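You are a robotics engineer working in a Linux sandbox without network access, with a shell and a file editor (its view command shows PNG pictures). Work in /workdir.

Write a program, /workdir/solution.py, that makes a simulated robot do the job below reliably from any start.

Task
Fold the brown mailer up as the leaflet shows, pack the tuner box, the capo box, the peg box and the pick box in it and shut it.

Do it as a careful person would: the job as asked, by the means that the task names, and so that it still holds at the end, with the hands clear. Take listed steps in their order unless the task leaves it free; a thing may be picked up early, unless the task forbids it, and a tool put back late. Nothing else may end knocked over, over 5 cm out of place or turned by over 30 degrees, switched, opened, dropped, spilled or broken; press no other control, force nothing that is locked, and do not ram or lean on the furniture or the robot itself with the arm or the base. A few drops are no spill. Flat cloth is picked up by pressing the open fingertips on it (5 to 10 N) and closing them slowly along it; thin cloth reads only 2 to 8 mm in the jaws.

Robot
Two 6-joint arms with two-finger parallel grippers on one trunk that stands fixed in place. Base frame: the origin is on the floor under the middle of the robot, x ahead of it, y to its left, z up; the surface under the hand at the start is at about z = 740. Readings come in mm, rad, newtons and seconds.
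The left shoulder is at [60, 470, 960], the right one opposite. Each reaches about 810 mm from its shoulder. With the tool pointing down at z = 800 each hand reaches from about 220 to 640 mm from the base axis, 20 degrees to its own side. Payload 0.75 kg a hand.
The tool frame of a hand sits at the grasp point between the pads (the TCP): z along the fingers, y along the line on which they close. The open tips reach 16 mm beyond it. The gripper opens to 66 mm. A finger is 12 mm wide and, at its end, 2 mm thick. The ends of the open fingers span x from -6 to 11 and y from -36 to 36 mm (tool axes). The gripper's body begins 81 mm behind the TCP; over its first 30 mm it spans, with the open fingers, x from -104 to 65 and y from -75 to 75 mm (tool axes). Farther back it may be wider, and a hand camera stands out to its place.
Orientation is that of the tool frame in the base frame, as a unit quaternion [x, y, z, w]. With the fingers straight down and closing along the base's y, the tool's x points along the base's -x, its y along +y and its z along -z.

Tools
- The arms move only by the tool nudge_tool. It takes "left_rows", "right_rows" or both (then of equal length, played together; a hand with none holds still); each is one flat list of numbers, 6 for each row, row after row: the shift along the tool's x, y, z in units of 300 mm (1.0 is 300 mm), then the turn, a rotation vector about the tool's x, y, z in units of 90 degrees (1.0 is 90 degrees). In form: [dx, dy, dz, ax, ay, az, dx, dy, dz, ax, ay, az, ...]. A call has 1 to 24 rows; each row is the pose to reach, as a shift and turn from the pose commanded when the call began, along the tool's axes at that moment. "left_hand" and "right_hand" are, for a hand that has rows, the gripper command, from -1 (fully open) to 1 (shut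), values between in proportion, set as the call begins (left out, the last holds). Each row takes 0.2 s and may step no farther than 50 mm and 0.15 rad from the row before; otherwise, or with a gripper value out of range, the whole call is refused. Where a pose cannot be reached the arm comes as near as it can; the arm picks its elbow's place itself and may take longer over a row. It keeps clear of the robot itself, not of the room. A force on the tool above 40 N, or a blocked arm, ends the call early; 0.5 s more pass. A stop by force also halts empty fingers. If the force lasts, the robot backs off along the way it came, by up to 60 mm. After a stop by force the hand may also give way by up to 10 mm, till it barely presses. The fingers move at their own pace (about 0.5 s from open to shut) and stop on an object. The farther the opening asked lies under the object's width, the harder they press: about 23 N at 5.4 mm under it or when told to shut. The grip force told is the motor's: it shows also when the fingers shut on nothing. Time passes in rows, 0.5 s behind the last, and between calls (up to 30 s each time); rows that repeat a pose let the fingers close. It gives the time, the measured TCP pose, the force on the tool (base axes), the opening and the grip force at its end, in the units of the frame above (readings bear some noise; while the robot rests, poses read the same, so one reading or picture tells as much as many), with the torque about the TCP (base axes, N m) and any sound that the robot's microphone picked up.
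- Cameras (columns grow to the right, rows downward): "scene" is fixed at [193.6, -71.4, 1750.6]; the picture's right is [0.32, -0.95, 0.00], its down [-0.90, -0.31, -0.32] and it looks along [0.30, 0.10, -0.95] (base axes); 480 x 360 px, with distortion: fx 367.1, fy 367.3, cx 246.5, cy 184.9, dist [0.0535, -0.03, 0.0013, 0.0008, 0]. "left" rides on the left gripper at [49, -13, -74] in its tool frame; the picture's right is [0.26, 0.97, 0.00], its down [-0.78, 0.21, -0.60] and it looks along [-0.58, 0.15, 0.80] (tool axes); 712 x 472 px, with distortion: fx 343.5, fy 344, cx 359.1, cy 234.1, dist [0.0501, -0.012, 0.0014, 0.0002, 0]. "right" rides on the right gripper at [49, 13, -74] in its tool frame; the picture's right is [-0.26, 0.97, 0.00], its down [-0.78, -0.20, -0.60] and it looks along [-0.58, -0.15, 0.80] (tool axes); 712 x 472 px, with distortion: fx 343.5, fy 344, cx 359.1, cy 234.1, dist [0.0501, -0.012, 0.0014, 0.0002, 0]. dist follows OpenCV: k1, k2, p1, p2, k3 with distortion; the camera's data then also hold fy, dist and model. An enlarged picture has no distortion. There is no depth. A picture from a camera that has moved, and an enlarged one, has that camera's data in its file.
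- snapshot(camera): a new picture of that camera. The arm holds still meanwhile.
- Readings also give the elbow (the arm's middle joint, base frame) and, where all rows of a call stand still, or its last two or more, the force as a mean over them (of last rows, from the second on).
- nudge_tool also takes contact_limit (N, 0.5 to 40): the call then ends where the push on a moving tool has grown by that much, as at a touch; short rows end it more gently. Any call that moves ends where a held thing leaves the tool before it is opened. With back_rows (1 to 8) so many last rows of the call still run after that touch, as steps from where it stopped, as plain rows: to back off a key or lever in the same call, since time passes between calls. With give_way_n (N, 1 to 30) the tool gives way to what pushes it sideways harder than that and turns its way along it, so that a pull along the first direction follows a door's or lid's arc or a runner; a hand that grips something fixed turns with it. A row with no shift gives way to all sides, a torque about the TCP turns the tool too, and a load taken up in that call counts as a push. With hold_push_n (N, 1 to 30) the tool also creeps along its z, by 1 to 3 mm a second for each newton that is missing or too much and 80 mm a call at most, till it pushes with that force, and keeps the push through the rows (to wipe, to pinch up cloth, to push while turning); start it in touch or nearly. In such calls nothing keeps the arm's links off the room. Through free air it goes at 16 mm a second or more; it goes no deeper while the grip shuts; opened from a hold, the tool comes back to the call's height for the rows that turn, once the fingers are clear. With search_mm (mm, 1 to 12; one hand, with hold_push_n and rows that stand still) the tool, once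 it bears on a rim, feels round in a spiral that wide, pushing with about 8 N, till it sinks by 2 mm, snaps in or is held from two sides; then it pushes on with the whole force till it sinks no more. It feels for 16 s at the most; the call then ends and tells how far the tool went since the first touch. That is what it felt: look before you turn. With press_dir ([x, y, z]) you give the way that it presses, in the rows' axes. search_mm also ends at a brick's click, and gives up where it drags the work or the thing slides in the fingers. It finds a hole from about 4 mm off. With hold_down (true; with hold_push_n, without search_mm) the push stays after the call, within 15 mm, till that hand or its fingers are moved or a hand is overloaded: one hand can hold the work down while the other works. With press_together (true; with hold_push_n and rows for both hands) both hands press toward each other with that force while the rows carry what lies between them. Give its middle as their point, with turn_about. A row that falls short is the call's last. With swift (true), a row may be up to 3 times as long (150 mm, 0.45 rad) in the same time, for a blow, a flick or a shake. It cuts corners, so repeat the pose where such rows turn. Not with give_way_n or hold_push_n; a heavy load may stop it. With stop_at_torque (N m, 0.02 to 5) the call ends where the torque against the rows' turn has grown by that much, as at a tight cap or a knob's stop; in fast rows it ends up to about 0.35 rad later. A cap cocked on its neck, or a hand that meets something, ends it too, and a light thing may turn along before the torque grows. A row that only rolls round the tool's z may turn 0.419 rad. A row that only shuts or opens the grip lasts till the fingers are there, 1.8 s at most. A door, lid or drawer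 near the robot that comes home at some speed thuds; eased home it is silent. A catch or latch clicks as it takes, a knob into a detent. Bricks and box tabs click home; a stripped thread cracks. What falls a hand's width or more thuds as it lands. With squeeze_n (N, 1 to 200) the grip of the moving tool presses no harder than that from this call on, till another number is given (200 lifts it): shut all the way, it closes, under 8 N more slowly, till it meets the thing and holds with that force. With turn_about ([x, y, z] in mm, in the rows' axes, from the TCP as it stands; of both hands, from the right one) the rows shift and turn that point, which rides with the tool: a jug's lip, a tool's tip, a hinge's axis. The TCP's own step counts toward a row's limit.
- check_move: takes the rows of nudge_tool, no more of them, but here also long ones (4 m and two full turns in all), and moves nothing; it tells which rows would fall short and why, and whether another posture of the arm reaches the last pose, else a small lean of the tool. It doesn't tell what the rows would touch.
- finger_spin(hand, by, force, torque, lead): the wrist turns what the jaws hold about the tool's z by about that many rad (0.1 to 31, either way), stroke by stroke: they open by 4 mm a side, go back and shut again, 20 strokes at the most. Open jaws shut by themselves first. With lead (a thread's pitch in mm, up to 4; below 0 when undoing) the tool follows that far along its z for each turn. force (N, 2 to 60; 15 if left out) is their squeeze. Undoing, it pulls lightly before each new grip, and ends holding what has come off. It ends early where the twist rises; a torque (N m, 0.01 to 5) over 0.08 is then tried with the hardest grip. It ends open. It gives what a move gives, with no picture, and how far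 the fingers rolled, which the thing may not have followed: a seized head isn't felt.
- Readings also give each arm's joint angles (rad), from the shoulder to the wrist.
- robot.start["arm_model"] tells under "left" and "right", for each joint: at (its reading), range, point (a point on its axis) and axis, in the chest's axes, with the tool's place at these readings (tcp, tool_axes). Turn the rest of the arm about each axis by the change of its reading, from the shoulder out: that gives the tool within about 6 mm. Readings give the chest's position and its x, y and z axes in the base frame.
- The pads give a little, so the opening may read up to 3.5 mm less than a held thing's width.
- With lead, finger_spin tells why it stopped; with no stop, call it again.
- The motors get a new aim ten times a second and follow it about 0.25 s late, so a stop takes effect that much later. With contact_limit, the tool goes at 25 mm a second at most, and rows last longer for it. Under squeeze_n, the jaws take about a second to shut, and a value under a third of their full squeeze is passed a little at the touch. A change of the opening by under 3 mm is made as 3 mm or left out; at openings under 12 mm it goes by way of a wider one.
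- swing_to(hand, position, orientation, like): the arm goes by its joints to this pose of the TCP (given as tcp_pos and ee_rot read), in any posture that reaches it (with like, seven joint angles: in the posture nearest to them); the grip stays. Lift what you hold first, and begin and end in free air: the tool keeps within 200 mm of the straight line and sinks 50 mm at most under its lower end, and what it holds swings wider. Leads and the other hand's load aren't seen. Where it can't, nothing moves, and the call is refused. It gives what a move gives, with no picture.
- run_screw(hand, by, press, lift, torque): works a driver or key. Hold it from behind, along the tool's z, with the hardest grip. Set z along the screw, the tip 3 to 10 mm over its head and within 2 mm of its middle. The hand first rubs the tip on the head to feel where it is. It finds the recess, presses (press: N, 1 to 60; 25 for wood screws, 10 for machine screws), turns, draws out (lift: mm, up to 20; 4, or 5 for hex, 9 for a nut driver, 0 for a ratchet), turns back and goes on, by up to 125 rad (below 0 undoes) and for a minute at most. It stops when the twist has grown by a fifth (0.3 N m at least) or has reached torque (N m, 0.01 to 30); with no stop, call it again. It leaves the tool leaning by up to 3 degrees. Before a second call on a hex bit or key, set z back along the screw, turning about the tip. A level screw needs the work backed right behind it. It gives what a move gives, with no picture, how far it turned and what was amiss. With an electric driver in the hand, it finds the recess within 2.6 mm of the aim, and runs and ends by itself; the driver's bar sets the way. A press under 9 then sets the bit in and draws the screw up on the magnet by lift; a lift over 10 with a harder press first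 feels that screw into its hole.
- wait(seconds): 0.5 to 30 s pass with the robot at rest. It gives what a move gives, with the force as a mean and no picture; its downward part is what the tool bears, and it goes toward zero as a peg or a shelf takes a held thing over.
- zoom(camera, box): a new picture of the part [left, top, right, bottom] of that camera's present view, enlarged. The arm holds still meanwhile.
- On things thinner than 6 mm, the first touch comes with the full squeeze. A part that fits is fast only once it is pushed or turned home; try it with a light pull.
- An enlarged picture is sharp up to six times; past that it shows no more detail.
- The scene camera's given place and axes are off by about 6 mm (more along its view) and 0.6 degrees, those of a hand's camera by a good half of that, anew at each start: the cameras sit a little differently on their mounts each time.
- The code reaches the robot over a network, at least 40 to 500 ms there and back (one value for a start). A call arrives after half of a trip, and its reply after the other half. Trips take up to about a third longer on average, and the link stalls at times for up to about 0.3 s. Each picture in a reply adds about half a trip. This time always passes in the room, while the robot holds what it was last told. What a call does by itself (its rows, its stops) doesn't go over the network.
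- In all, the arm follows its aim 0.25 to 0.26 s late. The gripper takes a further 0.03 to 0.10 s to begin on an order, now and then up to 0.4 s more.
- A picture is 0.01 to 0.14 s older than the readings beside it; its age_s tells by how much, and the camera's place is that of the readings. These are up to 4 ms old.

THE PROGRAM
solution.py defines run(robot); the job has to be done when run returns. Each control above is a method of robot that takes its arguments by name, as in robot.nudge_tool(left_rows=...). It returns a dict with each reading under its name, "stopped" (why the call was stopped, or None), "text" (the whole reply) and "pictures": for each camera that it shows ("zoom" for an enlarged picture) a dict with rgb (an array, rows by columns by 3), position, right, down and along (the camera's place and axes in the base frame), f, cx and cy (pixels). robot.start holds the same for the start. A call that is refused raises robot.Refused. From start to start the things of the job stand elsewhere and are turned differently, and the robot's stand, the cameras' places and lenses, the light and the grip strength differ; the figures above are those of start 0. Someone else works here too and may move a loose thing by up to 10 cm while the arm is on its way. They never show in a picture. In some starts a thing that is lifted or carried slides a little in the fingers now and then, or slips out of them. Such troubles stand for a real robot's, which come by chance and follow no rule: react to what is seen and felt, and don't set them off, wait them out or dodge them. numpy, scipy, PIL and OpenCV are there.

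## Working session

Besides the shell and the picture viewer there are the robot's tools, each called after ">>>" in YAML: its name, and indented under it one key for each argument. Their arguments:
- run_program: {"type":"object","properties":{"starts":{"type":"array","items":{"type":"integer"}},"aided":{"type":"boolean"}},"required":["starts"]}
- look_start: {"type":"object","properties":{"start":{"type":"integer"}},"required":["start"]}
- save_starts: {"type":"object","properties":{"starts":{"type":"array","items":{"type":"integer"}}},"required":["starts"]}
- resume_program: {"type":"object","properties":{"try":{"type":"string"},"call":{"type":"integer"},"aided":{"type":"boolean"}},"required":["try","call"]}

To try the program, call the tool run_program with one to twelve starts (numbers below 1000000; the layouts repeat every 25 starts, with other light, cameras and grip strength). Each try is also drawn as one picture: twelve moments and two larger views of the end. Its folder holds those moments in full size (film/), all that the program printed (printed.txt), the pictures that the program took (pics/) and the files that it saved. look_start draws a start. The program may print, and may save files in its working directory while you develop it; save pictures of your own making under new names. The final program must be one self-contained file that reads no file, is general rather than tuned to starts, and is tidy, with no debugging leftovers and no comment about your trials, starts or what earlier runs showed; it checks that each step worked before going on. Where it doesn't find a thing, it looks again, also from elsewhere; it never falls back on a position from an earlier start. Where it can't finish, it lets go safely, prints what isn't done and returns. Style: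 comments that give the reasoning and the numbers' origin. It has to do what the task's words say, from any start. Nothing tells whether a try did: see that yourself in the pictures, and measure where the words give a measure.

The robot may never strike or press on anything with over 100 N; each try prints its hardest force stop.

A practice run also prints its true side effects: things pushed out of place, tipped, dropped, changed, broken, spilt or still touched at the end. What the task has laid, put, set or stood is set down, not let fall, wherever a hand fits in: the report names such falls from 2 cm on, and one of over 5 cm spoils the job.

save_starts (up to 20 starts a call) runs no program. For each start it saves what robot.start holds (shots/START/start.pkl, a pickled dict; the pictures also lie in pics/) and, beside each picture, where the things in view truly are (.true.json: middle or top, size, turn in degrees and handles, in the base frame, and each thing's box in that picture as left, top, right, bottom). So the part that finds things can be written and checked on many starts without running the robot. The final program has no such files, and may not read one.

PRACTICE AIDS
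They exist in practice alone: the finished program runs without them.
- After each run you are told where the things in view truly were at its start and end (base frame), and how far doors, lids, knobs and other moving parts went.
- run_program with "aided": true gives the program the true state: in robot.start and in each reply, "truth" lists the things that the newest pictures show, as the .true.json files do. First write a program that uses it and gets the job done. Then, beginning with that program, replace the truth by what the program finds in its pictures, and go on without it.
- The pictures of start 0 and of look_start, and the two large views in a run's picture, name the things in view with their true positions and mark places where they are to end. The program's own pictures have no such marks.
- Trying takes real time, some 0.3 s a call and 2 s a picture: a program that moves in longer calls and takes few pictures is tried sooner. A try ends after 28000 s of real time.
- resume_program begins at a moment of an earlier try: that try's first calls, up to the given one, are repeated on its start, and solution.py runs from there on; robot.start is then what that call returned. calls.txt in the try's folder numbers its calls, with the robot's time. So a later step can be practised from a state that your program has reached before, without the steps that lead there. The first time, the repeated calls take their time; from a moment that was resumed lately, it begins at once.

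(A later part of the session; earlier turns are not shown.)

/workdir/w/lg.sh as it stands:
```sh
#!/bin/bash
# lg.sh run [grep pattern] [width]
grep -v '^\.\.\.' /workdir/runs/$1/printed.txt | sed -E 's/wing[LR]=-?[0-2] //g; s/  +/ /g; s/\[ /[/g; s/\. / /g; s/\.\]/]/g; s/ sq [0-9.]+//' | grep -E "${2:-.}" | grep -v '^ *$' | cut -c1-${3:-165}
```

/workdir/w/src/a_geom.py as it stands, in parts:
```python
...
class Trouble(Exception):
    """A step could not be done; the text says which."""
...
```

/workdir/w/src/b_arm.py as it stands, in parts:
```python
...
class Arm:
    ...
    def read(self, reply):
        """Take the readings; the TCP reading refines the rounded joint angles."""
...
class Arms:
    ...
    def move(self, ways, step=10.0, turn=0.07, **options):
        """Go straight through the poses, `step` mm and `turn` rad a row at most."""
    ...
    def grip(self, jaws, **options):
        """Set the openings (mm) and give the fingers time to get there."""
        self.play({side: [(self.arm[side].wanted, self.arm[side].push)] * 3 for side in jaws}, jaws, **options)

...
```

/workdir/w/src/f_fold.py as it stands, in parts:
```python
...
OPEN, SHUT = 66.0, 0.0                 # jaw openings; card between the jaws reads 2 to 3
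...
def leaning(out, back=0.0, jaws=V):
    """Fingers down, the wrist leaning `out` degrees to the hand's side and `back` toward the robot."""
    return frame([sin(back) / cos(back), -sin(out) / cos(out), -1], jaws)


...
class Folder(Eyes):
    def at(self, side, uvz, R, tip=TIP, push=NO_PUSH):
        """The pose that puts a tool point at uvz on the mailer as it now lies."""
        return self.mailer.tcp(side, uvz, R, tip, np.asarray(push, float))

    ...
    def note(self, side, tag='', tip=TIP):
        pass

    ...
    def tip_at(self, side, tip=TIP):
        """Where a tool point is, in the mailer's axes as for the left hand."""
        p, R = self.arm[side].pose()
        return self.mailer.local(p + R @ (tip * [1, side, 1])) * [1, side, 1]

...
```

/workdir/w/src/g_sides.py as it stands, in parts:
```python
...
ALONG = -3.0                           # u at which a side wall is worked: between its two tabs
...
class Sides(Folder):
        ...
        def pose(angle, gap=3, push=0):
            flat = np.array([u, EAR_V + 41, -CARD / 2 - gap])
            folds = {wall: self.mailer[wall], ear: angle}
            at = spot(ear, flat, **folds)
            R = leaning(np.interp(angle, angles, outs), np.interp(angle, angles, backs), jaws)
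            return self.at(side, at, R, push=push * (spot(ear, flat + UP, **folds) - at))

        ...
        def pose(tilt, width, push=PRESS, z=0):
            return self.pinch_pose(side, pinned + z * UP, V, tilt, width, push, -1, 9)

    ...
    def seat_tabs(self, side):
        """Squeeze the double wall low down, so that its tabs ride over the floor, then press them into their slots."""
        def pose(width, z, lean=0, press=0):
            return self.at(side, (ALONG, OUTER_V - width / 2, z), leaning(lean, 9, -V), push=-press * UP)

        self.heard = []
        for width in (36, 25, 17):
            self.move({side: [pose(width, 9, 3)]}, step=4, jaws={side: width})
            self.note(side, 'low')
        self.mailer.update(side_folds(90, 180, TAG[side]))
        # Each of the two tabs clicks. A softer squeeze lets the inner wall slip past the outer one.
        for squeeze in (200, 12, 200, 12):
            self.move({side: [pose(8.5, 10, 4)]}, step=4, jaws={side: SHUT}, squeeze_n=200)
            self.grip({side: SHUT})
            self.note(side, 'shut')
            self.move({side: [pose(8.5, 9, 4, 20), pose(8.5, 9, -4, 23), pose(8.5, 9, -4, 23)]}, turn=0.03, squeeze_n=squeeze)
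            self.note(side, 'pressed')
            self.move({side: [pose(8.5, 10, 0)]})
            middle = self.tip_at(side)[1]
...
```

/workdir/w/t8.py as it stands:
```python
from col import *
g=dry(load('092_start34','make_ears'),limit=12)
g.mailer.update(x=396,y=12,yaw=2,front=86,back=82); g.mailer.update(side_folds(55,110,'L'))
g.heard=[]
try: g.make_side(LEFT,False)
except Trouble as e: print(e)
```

>>> resume_program:
  try: "093_start34"
  call: 316
  aided: true

```text
start 34: the program ran to its end; ended at 952 s after 61 calls; force stops 0; side effects: none; picture: runs/094_start34/film.png
truly, at the start (base frame, mm): brown mailer middle [333.0, 53.0, 741.0], turned -71.0 degrees; tuner box middle [425.0, 302.0, 750.0], turned -100.0 degrees; brown mailer inside top [337.0, 54.0, 743.0], turned -71.0 degrees; capo box middle [651.0, 290.0, 749.0], turned -103.0 degrees; peg box middle [523.0, -220.0, 750.0], turned -90.0 degrees; pick box middle [569.0, -300.0, 749.0], turned -111.0 degrees; brown mailer left back ear middle [373.0, 188.0, 741.0], turned to 0.0 degrees (shut 90.0, open 0.0); brown mailer left outer wall middle [293.0, 168.0, 741.0], turned to -0.0 degrees (shut 90.0, open 0.0); brown mailer back wall middle [412.0, 81.0, 741.0], turned to -0.0 degrees (shut 90.0, open 0.0); brown mailer left lid wing middle [457.0, 205.0, 741.0], turned to 0.0 degrees (shut 90.0, open 0.0); brown mailer left wall top middle [282.0, 198.0, 741.0], turned to 0.0 degrees (shut 90.0, open 0.0); brown mailer left inner wall middle [272.0, 228.0, 741.0], turned to 0.0 degrees (shut 90.0, open 0.0); brown mailer right front ear middle [293.0, -82.0, 741.0], turned to -0.0 degrees (shut 90.0, open 0.0); brown mailer right inner wall middle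 [394.0, -122.0, 741.0], turned to 0.0 degrees (shut 90.0, open 0.0); brown mailer right wall top middle [384.0, -92.0, 741.0], turned to 0.0 degrees (shut 90.0, open 0.0); brown mailer lid middle [490.0, 108.0, 741.0], turned to -0.0 degrees (shut 90.0, open 0.0)
truly, at the end (base frame, mm): brown mailer middle [390.0, 17.0, 741.0], turned -87.0 degrees; tuner box middle [388.0, 413.0, 750.0], turned -89.0 degrees; brown mailer inside top [394.0, 17.0, 743.0], turned -87.0 degrees; capo box middle [488.0, 414.0, 749.0], turned -89.0 degrees; peg box middle [396.0, -400.0, 750.0], turned -90.0 degrees; pick box middle [497.0, -398.0, 749.0], turned -89.0 degrees; brown mailer left wall top middle [383.0, 145.0, 790.0], turned to 44.8 degrees (shut 90.0, open 0.0); brown mailer left lid wing middle [454.0, 123.0, 852.0], turned to 1.1 degrees (shut 90.0, open 0.0); brown mailer left inner wall middle [385.0, 117.0, 799.0], turned to 70.4 degrees (shut 90.0, open 0.0); brown mailer right inner wall middle [400.0, -168.0, 742.0], turned to 0.2 degrees (shut 90.0, open 0.0); brown mailer left outer wall middle [384.0, 128.0, 764.0], turned to 52.2 degrees (shut 90.0, open 0.0); brown mailer left front ear middle [350.0, 107.0, 772.0], turned to 85.8 degrees (shut 90.0, open 0.0); brown mailer right wall top middle [398.0, -137.0, 742.0], turned to 0.3 degrees (shut 90.0, open 0.0); brown mailer right lid wing middle [465.0, -82.0, 852.0], turned to 0.2 degrees (shut 90.0, open 0.0); brown mailer left back ear middle [420.0, 110.0, 772.0], turned to 87.3 degrees (shut 90.0, open 0.0); brown mailer right front ear middle [360.0, -77.0, 772.0], turned to 85.1 degrees (shut 90.0, open 0.0)
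truly, parts that move: brown mailer left back ear turns from 90 (shut) to 0 (open) degrees: 0 at the start, 0 to 100.5 on the way, 87.3 at the end; brown mailer left outer wall turns from 90 (shut) to 0 (open) degrees: -0 at the start, -0 to 91.7 on the way, 52.2 at the end; brown mailer back wall turns from 90 (shut) to 0 (open) degrees: -0 at the start, -0 to 86.3 on the way, 82.8 at the end; brown mailer left lid wing turns from 90 (shut) to 0 (open) degrees: 0 at the start, 0 to 1.3 on the way, 1.1 at the end; brown mailer left wall top turns from 90 (shut) to 0 (open) degrees: 0 at the start, 0 to 80 on the way, 44.8 at the end; brown mailer left inner wall turns from 90 (shut) to 0 (open) degrees: 0 at the start, 0 to 118.1 on the way, 70.4 at the end; brown mailer right front ear turns from 90 (shut) to 0 (open) degrees: -0 at the start, -0 to 85.8 on the way, 85.1 at the end; brown mailer right inner wall turns from 90 (shut) to 0 (open) degrees: 0 at the start, 0 to 0.2 on the way, 0.2 at the end
fER=85 inL=93 outL=88 topL=58 wingL=1 @394,19,2
347 low l tip [-3.7 80.8  7.6] lag [ 0.7 -0.   1.4] F [ 2. -3. -1.] w 25.0 sq 0.3 back=84 bEL=89 front=83 fEL=89 fER=85 inL=102 outL=89 topL=61 wingL=1 @393,18,2
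348 low l tip [-4.2 85.1  7.2] lag [ 1.2 -0.3  1.8] F [-0.  2. -2.] w 14.7 sq 0.4 back=83 bEL=90 front=83 fEL=90 fER=85 inL=109 outL=90 topL=65 wingL=1 @393,17,2
350 shut l tip [-4.1 89.5  7. ] lag [ 1.1 -0.4  3. ] F [ 0. -1.  0.] w 8.2 sq 33.2 back=83 bEL=90 front=83 fEL=90 fER=85 inL=110 outL=90 topL=70 wingL=1 @392,19,2 z746 tilt3
351 pressed l tip [-4.6 90.2  6.7] lag [ 1.6 -1.1  2.3] F [ 4. -2. 28.] w 8.3 sq 32.3 back=83 bEL=90 front=83 fEL=90 fER=85 inL=106 outL=90 topL=74 wingL=1 @392,19,2
353 opened l tip [-3.9 90.4  7. ] lag [ 0.9 -1.4  3. ] F [-1.  1. -4.] w 20.2 sq 0.0 back=83 bEL=90 front=83 fEL=90 fER=85 inL=107 outL=90 topL=72 wingL=1 @393,20,2
355 shut l tip [-4.  89.9  6.7] lag [ 1.  -0.9  3.3] F [ 2. -4. -0.] w 8.2 sq 33.1 back=83 bEL=90 front=83 fEL=90 fER=85 inL=108 outL=90 topL=72 wingL=1 @392,19,1 z747 tilt3
356 pressed l tip [-6.2 90.6  3.6] lag [ 3.2 -1.5  5.4] F [ 2.  0. 24.] w 9.0 sq 11.7 back=83 bEL=90 front=83 fEL=90 fER=85 inL=107 outL=90 topL=73 wingL=1 @391,19,2
358 opened l tip [-3.8 90.5  7.7] lag [ 0.8 -1.5  2.3] F [ 2. -3. -2.] w 19.8 sq 0.2 back=83 bEL=89 front=83 fEL=89 fER=85 inL=104 outL=89 topL=65 wingL=1 @392,24,1
360 shut l tip [-3.7 89.7  7.5] lag [ 0.7 -0.6  2.5] F [ 1. -1.  0.] w 8.3 sq 26.8 back=83 bEL=90 front=83 fEL=90 fER=85 inL=111 outL=90 topL=69 wingL=1 @393,19,2 z747 tilt3
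361 pressed l tip [-4.7 90.7  6.8] lag [ 1.7 -1.7  2.2] F [-2.  7. 26.] w 8.5 sq 27.0 back=83 bEL=90 front=83 fEL=90 fER=85 inL=107 outL=90 topL=73 wingL=1 @392,19,2
363 opened l tip [-4.2 89.6  6.8] lag [ 1.2 -0.6  3.2] F [ 3. -5. -3.] w 20.2 sq 0.1 back=83 bEL=90 front=83 fEL=90 fER=85 inL=108 outL=90 topL=71 wingL=1 @393,19,2
365 shut l tip [-4.1 90.3  6.9] lag [ 1.1 -1.2  3.1] F [ 1. -0.  1.] w 8.2 sq 33.3 back=83 bEL=90 front=83 fEL=90 fER=85 inL=109 outL=90 topL=71 wingL=1 @393,19,1 z747 tilt3
366 pressed l tip [-6.3 90.6  3.5] lag [ 3.3 -1.6  5.5] F [-0.  4. 22.] w 9.1 sq 13.3 back=83 bEL=90 front=83 fEL=90 fER=85 inL=108 outL=90 topL=73 wingL=1 @392,19,2
368 opened l tip [-4.5 89.8  7.7] lag [ 1.5 -0.8  2.3] F [-1.  2. -2.] w 19.8 sq 0.6 back=83 bEL=89 front=83 fEL=89 fER=85 inL=103 outL=89 topL=66 wingL=1 @393,24,1
Trouble the tabs did not click home
377  TRUE bEL=87 fEL=86 fER=85 inL=70 outL=52 topL=45 wingL=1 @390,17,3
```

```bash
cd /workdir/w; ./lg.sh 094_start34 . 250 | sed -E 's/ (wing.|flap|lid|fER|bER)=-?[0-9]+//g; s/tip //' | head -14
```

```text
319 TRACK/1 x=396.1 yaw=1.6 y=10.8 front=86 back=86 frontearR=84 backearR=84 frontearL=84 backearL=84 outerL=50 topL=72 innerL=38 agree 0.51/2423 | TRUE bEL=86 fEL=86 inL=70 outL=52 topL=39 @390,19,2
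324 upright l [-5 95.4 45 ] lag [2 -0.6 2.5] F [-1 3 -2] w 39.0 bEL=90 front=82 fEL=90 inL=70 outL=90 topL=39 @390,19,2
325 over top l [-1.9 83.7 69 ] lag [-1.1 2.5 -0.2] F [4 -1 -3] w 13.3 bEL=100 front=81 fEL=100 inL=70 outL=92 topL=39 @392,18,1
326 on top l [-5.9 86.8 60.7] lag [2.9 -0.6 3.1] F [1 0 8] w 14.7 back=81 bEL=89 front=81 fEL=89 inL=74 outL=88 topL=69 @392,18,1
327 on top l [-6.1 86.6 60.1] lag [3.1 -0.4 3.7] F [3 -5 19] w 15.7 back=82 bEL=89 front=81 fEL=89 inL=74 outL=88 topL=72 @392,18,1
328 on top l [-6.1 86.9 58.9] lag [3.1 -0.7 4.9] F [3 -7 30] w 17.3 back=82 bEL=89 front=82 fEL=89 inL=73 outL=88 topL=77 @391,18,1
 !! call 330 STOP stopped in row 6 (left hand): the held thing left the tool; the commanded pose is now the measured one
335 off top l [-2.8 155.9 112.9] lag [-0.2 0.1 1.1] F [1 -1 -2] w 49.8 back=82 front=82 inL=70 outL=52 topL=45 @391,18,1
338 upright l [-3.5 94.4 47 ] lag [0.5 0.4 0.5] F [-4 5 -2] w 57.9 back=86 bEL=90 front=82 fEL=90 inL=70 outL=90 topL=45 @391,18,1
339 pinch l [-3.6 48.8 53 ] lag [0.6 -5.6 5.8] F [0 1 0] w 54.9 back=86 bEL=88 front=82 fEL=86 inL=71 outL=76 topL=46 @392,17,1
340 pinch l [-3.1 45.8 42.8] lag [0.1 -1.8 1 ] F [0 0 2] w 52.0 back=86 bEL=89 front=83 fEL=101 inL=85 outL=86 topL=36 @392,17,1
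341 pinch l [-2.9 57.2 23.2] lag [-0.1 -6.4 4.8] F [0 -1 -0] w 44.2 back=86 bEL=89 front=83 fEL=89 inL=92 outL=87 topL=55 @392,17,1
345 pinch l [-0.6 70.2 15.9] lag [-2.4 -7.8 3.4] F [-1 -1 -1] w 31.5 back=85 bEL=89 front=83 fEL=89 inL=95 outL=88 topL=60 @393,25,0
346 low l [-2.8 77.4 9.6] lag [-0.2 -2.1 -0.6] F [-5 6 1] w 35.7 back=84 bEL=89 front=83 fEL=89 inL=93 outL=88 topL=58 @394,19,2
```

```bash
cd /workdir/w; python - <<'E'
s=open('src/g_sides.py').read()
a=s.index("        # Each of the two tabs clicks.")
s=s[:a]+'''        # A softer squeeze lets the inner wall slip past the outer one.
        for squeeze in (200, 12, 200):
            self.move({side: [pose(8.5, 10, 4)]}, step=4, jaws={side: SHUT}, squeeze_n=200)
            self.grip({side: SHUT})
            self.note(side, 'shut')
            self.move({side: [pose(8.5, 9, 4, 20), pose(8.5, 9, -4, 23), pose(8.5, 9, -4, 23)]}, turn=0.03, squeeze_n=squeeze)
            self.note(side, 'pressed')
            self.move({side: [pose(8.5, 10, 0)]})
            middle = self.tip_at(side)[1]
            self.grip({side: 20})
            self.note(side, 'opened')
            if clicked():
                break
        else:
            self.grip({side: OPEN})             # a wall that springs open would stay wedged between the fingers
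        # The tabs click a millimetre short of home, or stick in the slots' mouths; a press on the top does the rest.
        self.move({side: [on_top(76)]}, step=14)
        self.grip({side: SHUT})
        for press in (17, 23):
            self.move({side: [on_top(62), on_top(59, press)]}, step=5)
            self.note(side, 'top')
            self.move({side: [on_top(62), on_top(88)]})
            if clicked():
                return
        raise Trouble('the tabs did not click home')
'''
s=s.replace('''        self.heard = []
        for width in (36, 25, 17):''','''        def on_top(z, press=0):
            return self.at(side, (ALONG, middle - 2.5, z), leaning(0, 9, -V), push=-press * UP)

        def clicked():
            return self.heard.count('click') >= 2       # one for each tab

        self.heard = []
        for width in (36, 25, 17):''')
open('src/g_sides.py','w').write(s)
E
python t8.py | tail -3 | cut -c1-150
```

```text
seat_tabs:252 n=10    
seat_tabs:254 n=7    
the tabs did not click home
```

>>> resume_program:
  try: "093_start34"
  call: 316
  aided: true

```text
start 34: the program ran to its end; ended at 965 s after 62 calls; force stops 0; side effects: none; picture: runs/095_start34/film.png
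truly, at the start (base frame, mm): brown mailer middle [333.0, 53.0, 741.0], turned -71.0 degrees; tuner box middle [425.0, 302.0, 750.0], turned -100.0 degrees; brown mailer inside top [337.0, 54.0, 743.0], turned -71.0 degrees; capo box middle [651.0, 290.0, 749.0], turned -103.0 degrees; peg box middle [523.0, -220.0, 750.0], turned -90.0 degrees; pick box middle [569.0, -300.0, 749.0], turned -111.0 degrees; brown mailer left back ear middle [373.0, 188.0, 741.0], turned to 0.0 degrees (shut 90.0, open 0.0); brown mailer left outer wall middle [293.0, 168.0, 741.0], turned to -0.0 degrees (shut 90.0, open 0.0); brown mailer back wall middle [412.0, 81.0, 741.0], turned to -0.0 degrees (shut 90.0, open 0.0); brown mailer left lid wing middle [457.0, 205.0, 741.0], turned to 0.0 degrees (shut 90.0, open 0.0); brown mailer left wall top middle [282.0, 198.0, 741.0], turned to 0.0 degrees (shut 90.0, open 0.0); brown mailer left inner wall middle [272.0, 228.0, 741.0], turned to 0.0 degrees (shut 90.0, open 0.0); brown mailer right front ear middle [293.0, -82.0, 741.0], turned to -0.0 degrees (shut 90.0, open 0.0); brown mailer right inner wall middle [394.0, -122.0, 741.0], turned to 0.0 degrees (shut 90.0, open 0.0); brown mailer right wall top middle [384.0, -92.0, 741.0], turned to 0.0 degrees (shut 90.0, open 0.0); brown mailer lid middle [490.0, 108.0, 741.0], turned to -0.0 degrees (shut 90.0, open 0.0)
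truly, at the end (base frame, mm): brown mailer middle [390.0, 15.0, 741.0], turned -88.0 degrees; tuner box middle [388.0, 413.0, 750.0], turned -89.0 degrees; brown mailer inside top [394.0, 16.0, 743.0], turned -88.0 degrees; capo box middle [488.0, 414.0, 749.0], turned -89.0 degrees; peg box middle [396.0, -400.0, 750.0], turned -90.0 degrees; pick box middle [497.0, -398.0, 749.0], turned -89.0 degrees; brown mailer left wall top middle [386.0, 146.0, 788.0], turned to 39.5 degrees (shut 90.0, open 0.0); brown mailer left inner wall middle [387.0, 120.0, 801.0], turned to 70.7 degrees (shut 90.0, open 0.0); brown mailer right inner wall middle [396.0, -170.0, 743.0], turned to 0.1 degrees (shut 90.0, open 0.0); brown mailer left lid wing middle [455.0, 120.0, 853.0], turned to 1.1 degrees (shut 90.0, open 0.0); brown mailer left outer wall middle [386.0, 128.0, 763.0], turned to 48.6 degrees (shut 90.0, open 0.0); brown mailer right wall top middle [395.0, -138.0, 742.0], turned to 0.3 degrees (shut 90.0, open 0.0); brown mailer right lid wing middle [462.0, -85.0, 853.0], turned to 0.2 degrees (shut 90.0, open 0.0); brown mailer left front ear middle [352.0, 106.0, 772.0], turned to 86.1 degrees (shut 90.0, open 0.0); brown mailer right front ear middle [358.0, -78.0, 772.0], turned to 85.2 degrees (shut 90.0, open 0.0); brown mailer left back ear middle [422.0, 108.0, 771.0], turned to 86.2 degrees (shut 90.0, open 0.0)
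truly, parts that move: brown mailer left back ear turns from 90 (shut) to 0 (open) degrees: 0 at the start, 0 to 95.6 on the way, 86.2 at the end; brown mailer left outer wall turns from 90 (shut) to 0 (open) degrees: -0 at the start, -0 to 91.1 on the way, 48.6 at the end; brown mailer back wall turns from 90 (shut) to 0 (open) degrees: -0 at the start, -0 to 86.3 on the way, 83.1 at the end; brown mailer left lid wing turns from 90 (shut) to 0 (open) degrees: 0 at the start, 0 to 1.2 on the way, 1.1 at the end; brown mailer left wall top turns from 90 (shut) to 0 (open) degrees: 0 at the start, 0 to 70.8 on the way, 39.5 at the end; brown mailer left inner wall turns from 90 (shut) to 0 (open) degrees: 0 at the start, 0 to 117.8 on the way, 70.7 at the end; brown mailer right front ear turns from 90 (shut) to 0 (open) degrees: -0 at the start, -0 to 85.4 on the way, 85.2 at the end; brown mailer right inner wall turns from 90 (shut) to 0 (open) degrees: 0 at the start, 0 to 0.2 on the way, 0.1 at the end
.5 back=85 bEL=89 front=83 fEL=89 fER=85 inL=100 outL=88 topL=55 wingL=1 @390,26,1
346 low l tip [-2.7 76.9  9.8] lag [-0.3 -1.6 -0.8] F [-5.  7.  1.] w 35.8 sq 0.5 back=84 bEL=89 front=83 fEL=89 fER=85 inL=97 outL=88 topL=52 wingL=1 @391,20,2
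347 low l tip [-3.6 81.4  6.6] lag [ 0.6 -0.6  2.4] F [ 3. -3. -2.] w 23.5 sq 0.9 back=84 bEL=89 front=83 fEL=89 fER=85 inL=110 outL=89 topL=54 wingL=1 @390,18,2
348 low l tip [-4.3 84.7  6.4] lag [1.3 0.1 2.6] F [ 2. -3. -3.] w 17.1 sq 1.0 back=84 bEL=90 front=83 fEL=90 fER=85 inL=113 outL=90 topL=58 wingL=1 @389,18,2
350 shut l tip [-3.3 89.4  6.5] lag [ 0.3 -0.4  3.5] F [ 5. -6.  0.] w 8.8 sq 9.0 back=84 bEL=90 front=83 fEL=90 fER=85 inL=118 outL=90 topL=62 wingL=1 @390,19,2 z745 tilt2
351 pressed l tip [-5.  90.8  3.4] lag [ 2.  -1.8  5.6] F [-1.  4. 24.] w 8.5 sq 33.2 back=84 bEL=90 front=83 fEL=90 fER=85 inL=115 outL=90 topL=65 wingL=1 @389,20,2
353 opened l tip [-3.7 89.4  7.8] lag [ 0.7 -0.4  2.2] F [ 2. -3.  1.] w 20.3 sq 1.0 back=83 bEL=89 front=83 fEL=89 fER=85 inL=110 outL=89 topL=58 wingL=1 @390,24,2 z743 tilt1
355 shut l tip [-3.3 88.9  7.4] lag [0.3 0.2 2.6] F [ 4. -5. -0.] w 8.3 sq 22.3 back=83 bEL=90 front=83 fEL=90 fER=85 inL=117 outL=90 topL=63 wingL=1 @390,18,1 z748 tilt3
356 pressed l tip [-5.1 91.9  4.9] lag [ 2.1 -2.8  4.1] F [ 2.  2. 25.] w 8.6 sq 22.9 back=83 bEL=90 front=83 fEL=90 fER=85 inL=114 outL=90 topL=66 wingL=1 @388,20,1
358 opened l tip [-4.2 88.8  7.1] lag [1.2 0.2 2.9] F [ 5. -6. -3.] w 18.4 sq 0.7 back=83 bEL=89 front=83 fEL=89 fER=85 inL=111 outL=90 topL=59 wingL=1 @390,23,2
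360 shut l tip [-3.6 90.3  7.4] lag [ 0.6 -1.3  2.6] F [ 1. -1.  0.] w 8.2 sq 31.9 back=83 bEL=90 front=83 fEL=90 fER=85 inL=117 outL=90 topL=62 wingL=1 @390,19,2 z747 tilt3
361 pressed l tip [-4.  91.3  6.8] lag [ 1.  -2.2  2.2] F [-3.  6. 27.] w 8.3 sq 32.5 back=83 bEL=90 front=83 fEL=90 fER=85 inL=114 outL=90 topL=66 wingL=1 @390,20,2
363 opened l tip [-4.4 89.9  7. ] lag [ 1.4 -0.8  3. ] F [ 3. -4. -0.] w 20.3 sq 1.0 back=83 bEL=89 front=83 fEL=89 fER=85 inL=108 outL=89 topL=60 wingL=1 @390,24,1
367 top l tip [-3.  86.3 61.1] lag [-0.   1.  -2.1] F [ 2. -2. 24.] w 0.0 sq 23.3 back=83 bEL=89 front=82 fEL=91 inL=77 outL=52 topL=42 wingL=1 @390,15,2
369 top l tip [-3.  87.1 61.2] lag [-0.   0.3 -2.2] F [-0.  2. 31.] w 0.0 sq 23.6 back=83 bEL=88 front=82 fEL=90 inL=77 outL=50 topL=42 wingL=1 @390,15,2
Trouble the tabs did not click home
378  TRUE bEL=86 fEL=86 fER=85 inL=71 outL=49 topL=40 wingL=1 @390,15,2
```

```bash
cd /workdir/w; ./lg.sh 095_start34 . 250 | sed -E 's/ (wing.|flap|lid|fER|bER)=-?[0-9]+//g; s/tip //' | sed -n 2,7p; for r in 092_start35 092_start36 092_start37 092_start38 092_start39 084_start14 092_start34; do ./lg.sh $r ' (roll|pinch) l' 250 | sed -E 's/ (wing.|flap|lid|fER|bER)=-?[0-9]+//g; s/tip //; s/ F \[[^]]*\]//; s/ lag \[[^]]*\]//; s/ w [0-9.]+//; s/@.*//' | sed -n '4,9p' | awk '{printf "%s/%s %s %s %s | ", $(NF-6),$(NF-4),$(NF-5),$(NF-3),$NF}' | sed 's/back=//g; s/front=//g; s/EL=//g; s/topL=/t/g'; echo; done
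```

```text
324 upright l [-6.2 94.5 44.1] lag [3.2 0.3 3.4] F [-1 3 -2] w 39.0 bEL=90 front=82 fEL=90 inL=70 outL=90 topL=39 @390,19,2
325 over top l [-2.8 83.5 68 ] lag [-0.2 2.7 0.8] F [4 -2 -4] w 13.1 bEL=96 front=81 fEL=96 inL=70 outL=91 topL=39 @390,17,2
326 on top l [-5.3 87 61.2] lag [2.3 -0.8 2.5] F [-1 0 11] w 15.0 back=81 bEL=89 front=81 fEL=89 inL=76 outL=86 topL=61 @390,17,2
327 on top l [-5.8 86.8 60.7] lag [2.8 -0.6 3.1] F [3 -4 20] w 16.0 back=81 bEL=89 front=81 fEL=89 inL=68 outL=86 topL=64 @390,17,2
328 on top l [-6.6 86.7 59.1] lag [3.6 -0.5 4.7] F [4 -8 29] w 17.9 back=82 bEL=89 front=82 fEL=89 inL=67 outL=86 topL=66 @390,18,2
 !! call 330 STOP stopped in row 6 (left hand): the held thing left the tool; the commanded pose is now the measured one
84/84 b90 f90 t7 | 84/84 b91 f91 t16 | 84/84 b91 f91 t32 | 83/84 b91 f91 t51 | 83/84 b90 f90 t70 | 84/84 b90 f90 t85 | 
85/84 b90 f90 t8 | 85/84 b90 f90 t19 | 85/84 b90 f90 t35 | 85/84 b90 f90 t56 | 85/84 b90 f90 t76 | 85/84 b90 f90 t92 | 
84/84 b90 f90 t8 | 84/84 b90 f90 t18 | 84/84 b90 f90 t33 | 84/84 b90 f90 t54 | 84/84 b90 f90 t73 | 84/84 b90 f90 t88 | 
84/85 b90 f90 t7 | 84/85 b90 f90 t16 | 84/85 b90 f90 t32 | 84/85 b90 f90 t52 | 84/85 b90 f90 t73 | 84/85 b90 f90 t91 | 
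83/83 b90 f90 t6 | 83/83 b90 f90 t15 | 83/83 b90 f90 t29 | 83/83 b90 f90 t48 | 83/83 b90 f90 t68 | 83/84 b90 f90 t83 | 
85/82 b90 f90 t8 | 84/82 b93 f92 t15 | 84/82 b94 f92 t30 | 84/82 b94 f92 t50 | 84/82 b90 f90 t70 | 84/83 b90 f90 t79 | 
83/79 b90 f90 t7 | 83/79 b97 f94 t18 | 83/79 b97 f94 t31 | 83/79 b97 f94 t52 | 83/80 b92 f96 t68 | 83/80 b89 f93 t72 | 
```

```bash
cd /workdir/w; wc -l src/*.py; cat go.sh; cat au.sh; cat src/j_job.py
```

```text
    78 src/a_geom.py
   332 src/b_arm.py
    99 src/c_model.py
   229 src/d_see.py
   235 src/e_look.py
   287 src/f_fold.py
   257 src/g_sides.py
   266 src/h_boxes.py
   191 src/i_lid.py
   202 src/j_job.py
  2176 total
#!/bin/bash
# go.sh [args of drive]
cat > /workdir/solution.py <<EOF
import sys
sys.path.insert(0,'/workdir/w')
from col import *
def run(robot):
    drive(robot${1:+,$1})
EOF
#!/bin/bash
cat > /workdir/solution.py <<EOF
import sys
sys.path.insert(0,'/workdir/w')
from col import *
def run(robot):
    auto(robot,$1)
EOF
from i_lid import *
# --------------------------------------------------------------------------
# The job. Every step begins from the state last seen and does what is left
# of its work, so after a mishap it can simply be run `again`.
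# --------------------------------------------------------------------------
# Places at which all joints stay within their ranges and the wrists clear the deck.
FOR_SIDES = dict(x=398.0, y=0.0, yaw=0.0)
FOR_LID = dict(x=456.0, y=-18.0, yaw=-4.5)


class Job(Closer):

    def is_at(self, goal, x=5, y=10, yaw=3):
        return all(abs(self.mailer[k] - goal[k]) < most for k, most in zip(POSE, (x, y, yaw)))

    def bring_to(self, goal, *tolerance, **spread):
        """Slide the mailer, its side panels still flat, to where the hands can do the next folds."""
        for _ in range(5):
            if self.is_at(goal, *tolerance):
                return
            # The dragging fingertips trail their aim by about 3 mm and 1.5 degrees.
            self.slide({k: goal[k] + np.clip(goal[k] - self.mailer[k], -lag, lag) for k, lag in zip(POSE, (3, 3, 1.5))})
            self.park()
            self.track(x=10, y=10, yaw=5, **spread)
        raise Trouble('the mailer could not be slid into reach')

    def get_ready(self, again):
        self.park()
        self.calibrate()

    def make_room(self, again):
        self.clear_table()

    def make_end_walls(self, again):
        if again:
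            self.track(*(dict(tipped=0, front=front, back=back) for front in (0, 22, 45, 65, 85) for back in (0, 20, 50, 85)),
                       profile=True, front=8, back=8)
        else:
            self.mailer = self.look_for_blank()[0]
        if self.mailer['back'] < 70:
            self.bring_to(FOR_FRONT)
            self.fold_front()
            self.fold_back()
            self.park()
            # From above, an upright front wall is edge on and its angle can't be fitted.
            self.mailer['front'] = 85
            self.track(dict(back=45), dict(front=45), profile=True, x=15, y=15, yaw=8, back=8)
        if min(self.mailer['front'], self.mailer['back']) < 70:
            raise Trouble('the front and back wall do not stand')

    def make_ears(self, again):
        if again:
            self.track(back=8)
        for side in (RIGHT, LEFT):
            ears = [wall + 'ear' + TAG[side] for wall in ('front', 'back')]
            if min(self.mailer[ear] for ear in ears) < 45:
                self.bring_to(FOR_SIDES, 12, 15, 4, back=4)
                before = Mailer(self.mailer)
                self.pin(-side)
                self.fold_ears(side)
                self.park(side)
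                self.unpin(-side)
                self.park(-side)
                # The ears are edge on to the camera; but a sweep can't miss them if the mailer kept its place.
                self.track(back=8)
                if not self.is_at(before, 9, 12, 6):
                    self.mailer.update(dict.fromkeys(ears, 0))
                    raise Trouble('the mailer moved while its ears were folded')

    def make_side(self, side, again):
        tag = TAG[side]
        stages = [side_folds(*folds, tag) for folds in ((0, 0), (0, 12), (35, 15), (45, 60), (55, 110))]
        if again:
            self.track(*stages, **{'outer' + tag: 8})
        self.pin(-side)
        if self.mailer['outer' + tag] < 22:
            self.crease_inner_wall(side)
            if side == LEFT:                    # the first side; once made, it keeps the end walls upright
                self.stand_walls(side)
            self.raise_side(side)
        if self.mailer['top' + tag] + self.mailer['inner' + tag] < 45:
            self.sweep_side(side)
        else:
            self.crease_top(side)
            self.sweep_again(side, leaning(25, 9, -V), 58, -1, self.at(side, (ALONG, 90, 12), leaning(-4, 9, -V)))
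        self.roll_side(side)
        self.park(side)
        self.mailer.update({'back': 89, 'front': 89, 'frontear' + tag: 90, 'backear' + tag: 90})
        self.track(*stages, x=12, y=12, yaw=5)
        if self.mailer['outer' + tag] < 85:
            raise Trouble('the %s side wall came open' % HAND[side])

    def make_left(self, again):
        self.make_side(LEFT, again)

    def make_right(self, again):
        self.make_side(RIGHT, again)

    def fill(self, again):
        if again:
            self.track()
        self.pack()

    def place_for_lid(self, x=6):
        for _ in range(4):
            if self.is_at(FOR_LID, x, 8, 3):
                return
            self.shift_tray(FOR_LID)
            self.park()
            self.track()
        raise Trouble('the mailer could not be slid into reach')

    def make_flap(self, again):
        self.track(dict(flap=0), dict(flap=48))
        self.place_for_lid()
        if self.mailer['flap'] < 30:
            self.crease_flap()
            self.park(LEFT)
            self.track(dict(flap=0), lid=3)
        if self.mailer['flap'] < 30:
            raise Trouble('the flap is not creased')

    def look_at_lid(self):
        """Tell apart what may have become of the lid: wings flat or sprung out; wings in and the flap not; all in."""
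        states = [(0, 0, 48), *((50, lid, flap) for lid in (5, 17, 29) for flap in (45, 73)),
                  (88, 46, 45), (88, 46, 70), (88, 62, 45), (88, 77, 42), (88, 79, 97), (88, 90, 89)]
        self.track(*(dict(wingL=wing, wingR=wing, lid=lid, flap=flap) for wing, lid, flap in states), profile=True, x=8, lid=6)
        self.mailer['lid'] = min(self.mailer['lid'], 90)      # once it is flush, the fit has no hold on it

    def shut(self, again):
        def do(action):
            action()
            self.park()
            self.look_at_lid()

        if again:
            self.look_at_lid()
        if self.mailer['wingL'] < 80:
            self.place_for_lid()
            do(self.tuck_wings)
        if self.mailer['wingL'] < 80:
            raise Trouble('the wings did not stay in')
        if self.mailer['flap'] < 80 and self.mailer['lid'] > 54:
            do(self.lift_lid)
        if self.mailer['flap'] < 80:
            self.place_for_lid(x=12)
            do(self.tuck_flap)
        if self.mailer['flap'] > 80 and self.mailer['lid'] < 86:
            do(self.press_lid)
        if self.mailer['flap'] < 80 or self.mailer['lid'] < 84:
            raise Trouble('the lid is not shut')

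    def clear_hands(self):
        """Stop pushing, let go of what is held, draw back along the fingers, and park."""
        for side, arm in self.arm.items():
            now = Pose(*arm.pose())
            holds = arm.squeeze > 4 and arm.width > 1
            self.move({side: [now] * 3}, jaws={side: min(arm.width + 14, OPEN)} if holds else None)
            for back, up in ((75, 40), (50, 50), (30, 60), (30, 20), (0, 60), (0, 0)):
                way = [now, withdrawn(now, back), moved(withdrawn(now, back), up * UP)]
                wrist = withdrawn(way[1], 200).p
                if (wrist[0] > DECK_X + 8 or wrist[2] > DECK_Z + 55) and arm.can_follow(arm.wanted, way):
                    self.move({side: way}, step=12)
                    break
        for side in HAND:
            self.park(side)

    def attempt(self, step, tries=4):
        """Run a step till it works. Returns whether it did; the hands are left clear if not."""
        # A fit to a useless picture fails in its arithmetic, and is worth another look like any mishap.
        mishaps = Trouble, self.robot.Refused, ValueError
        for count in range(tries):
            try:
                step(count > 0)
                return True
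            except mishaps as mishap:
                print('Trouble:', mishap)
            for _ in range(3):
                try:
                    self.clear_hands()
                    break
                except mishaps as mishap:
                    print('Trouble while clearing the hands:', mishap)
        return False

    def steps(self):
        """The steps in the leaflet's order."""
        return ((self.get_ready, 'finding the flat mailer'), (self.make_room, 'making room round it'),
                (self.make_end_walls, 'the front and back wall'), (self.make_ears, 'the four ears'),
                (self.make_left, 'the left side wall'), (self.make_right, 'the right side wall'),
                (self.fill, 'packing the four boxes'), (self.make_flap, 'creasing the tuck flap'),
                (self.shut, 'shutting the lid'))


def run(robot):
    job = Job(robot)
    steps = job.steps()
    for number, (step, _) in enumerate(steps):
        if not job.attempt(step):
            print('Not done:', ', '.join(what for _, what in steps[number:]))
            return
    print('The mailer is folded, packed and shut.')
```

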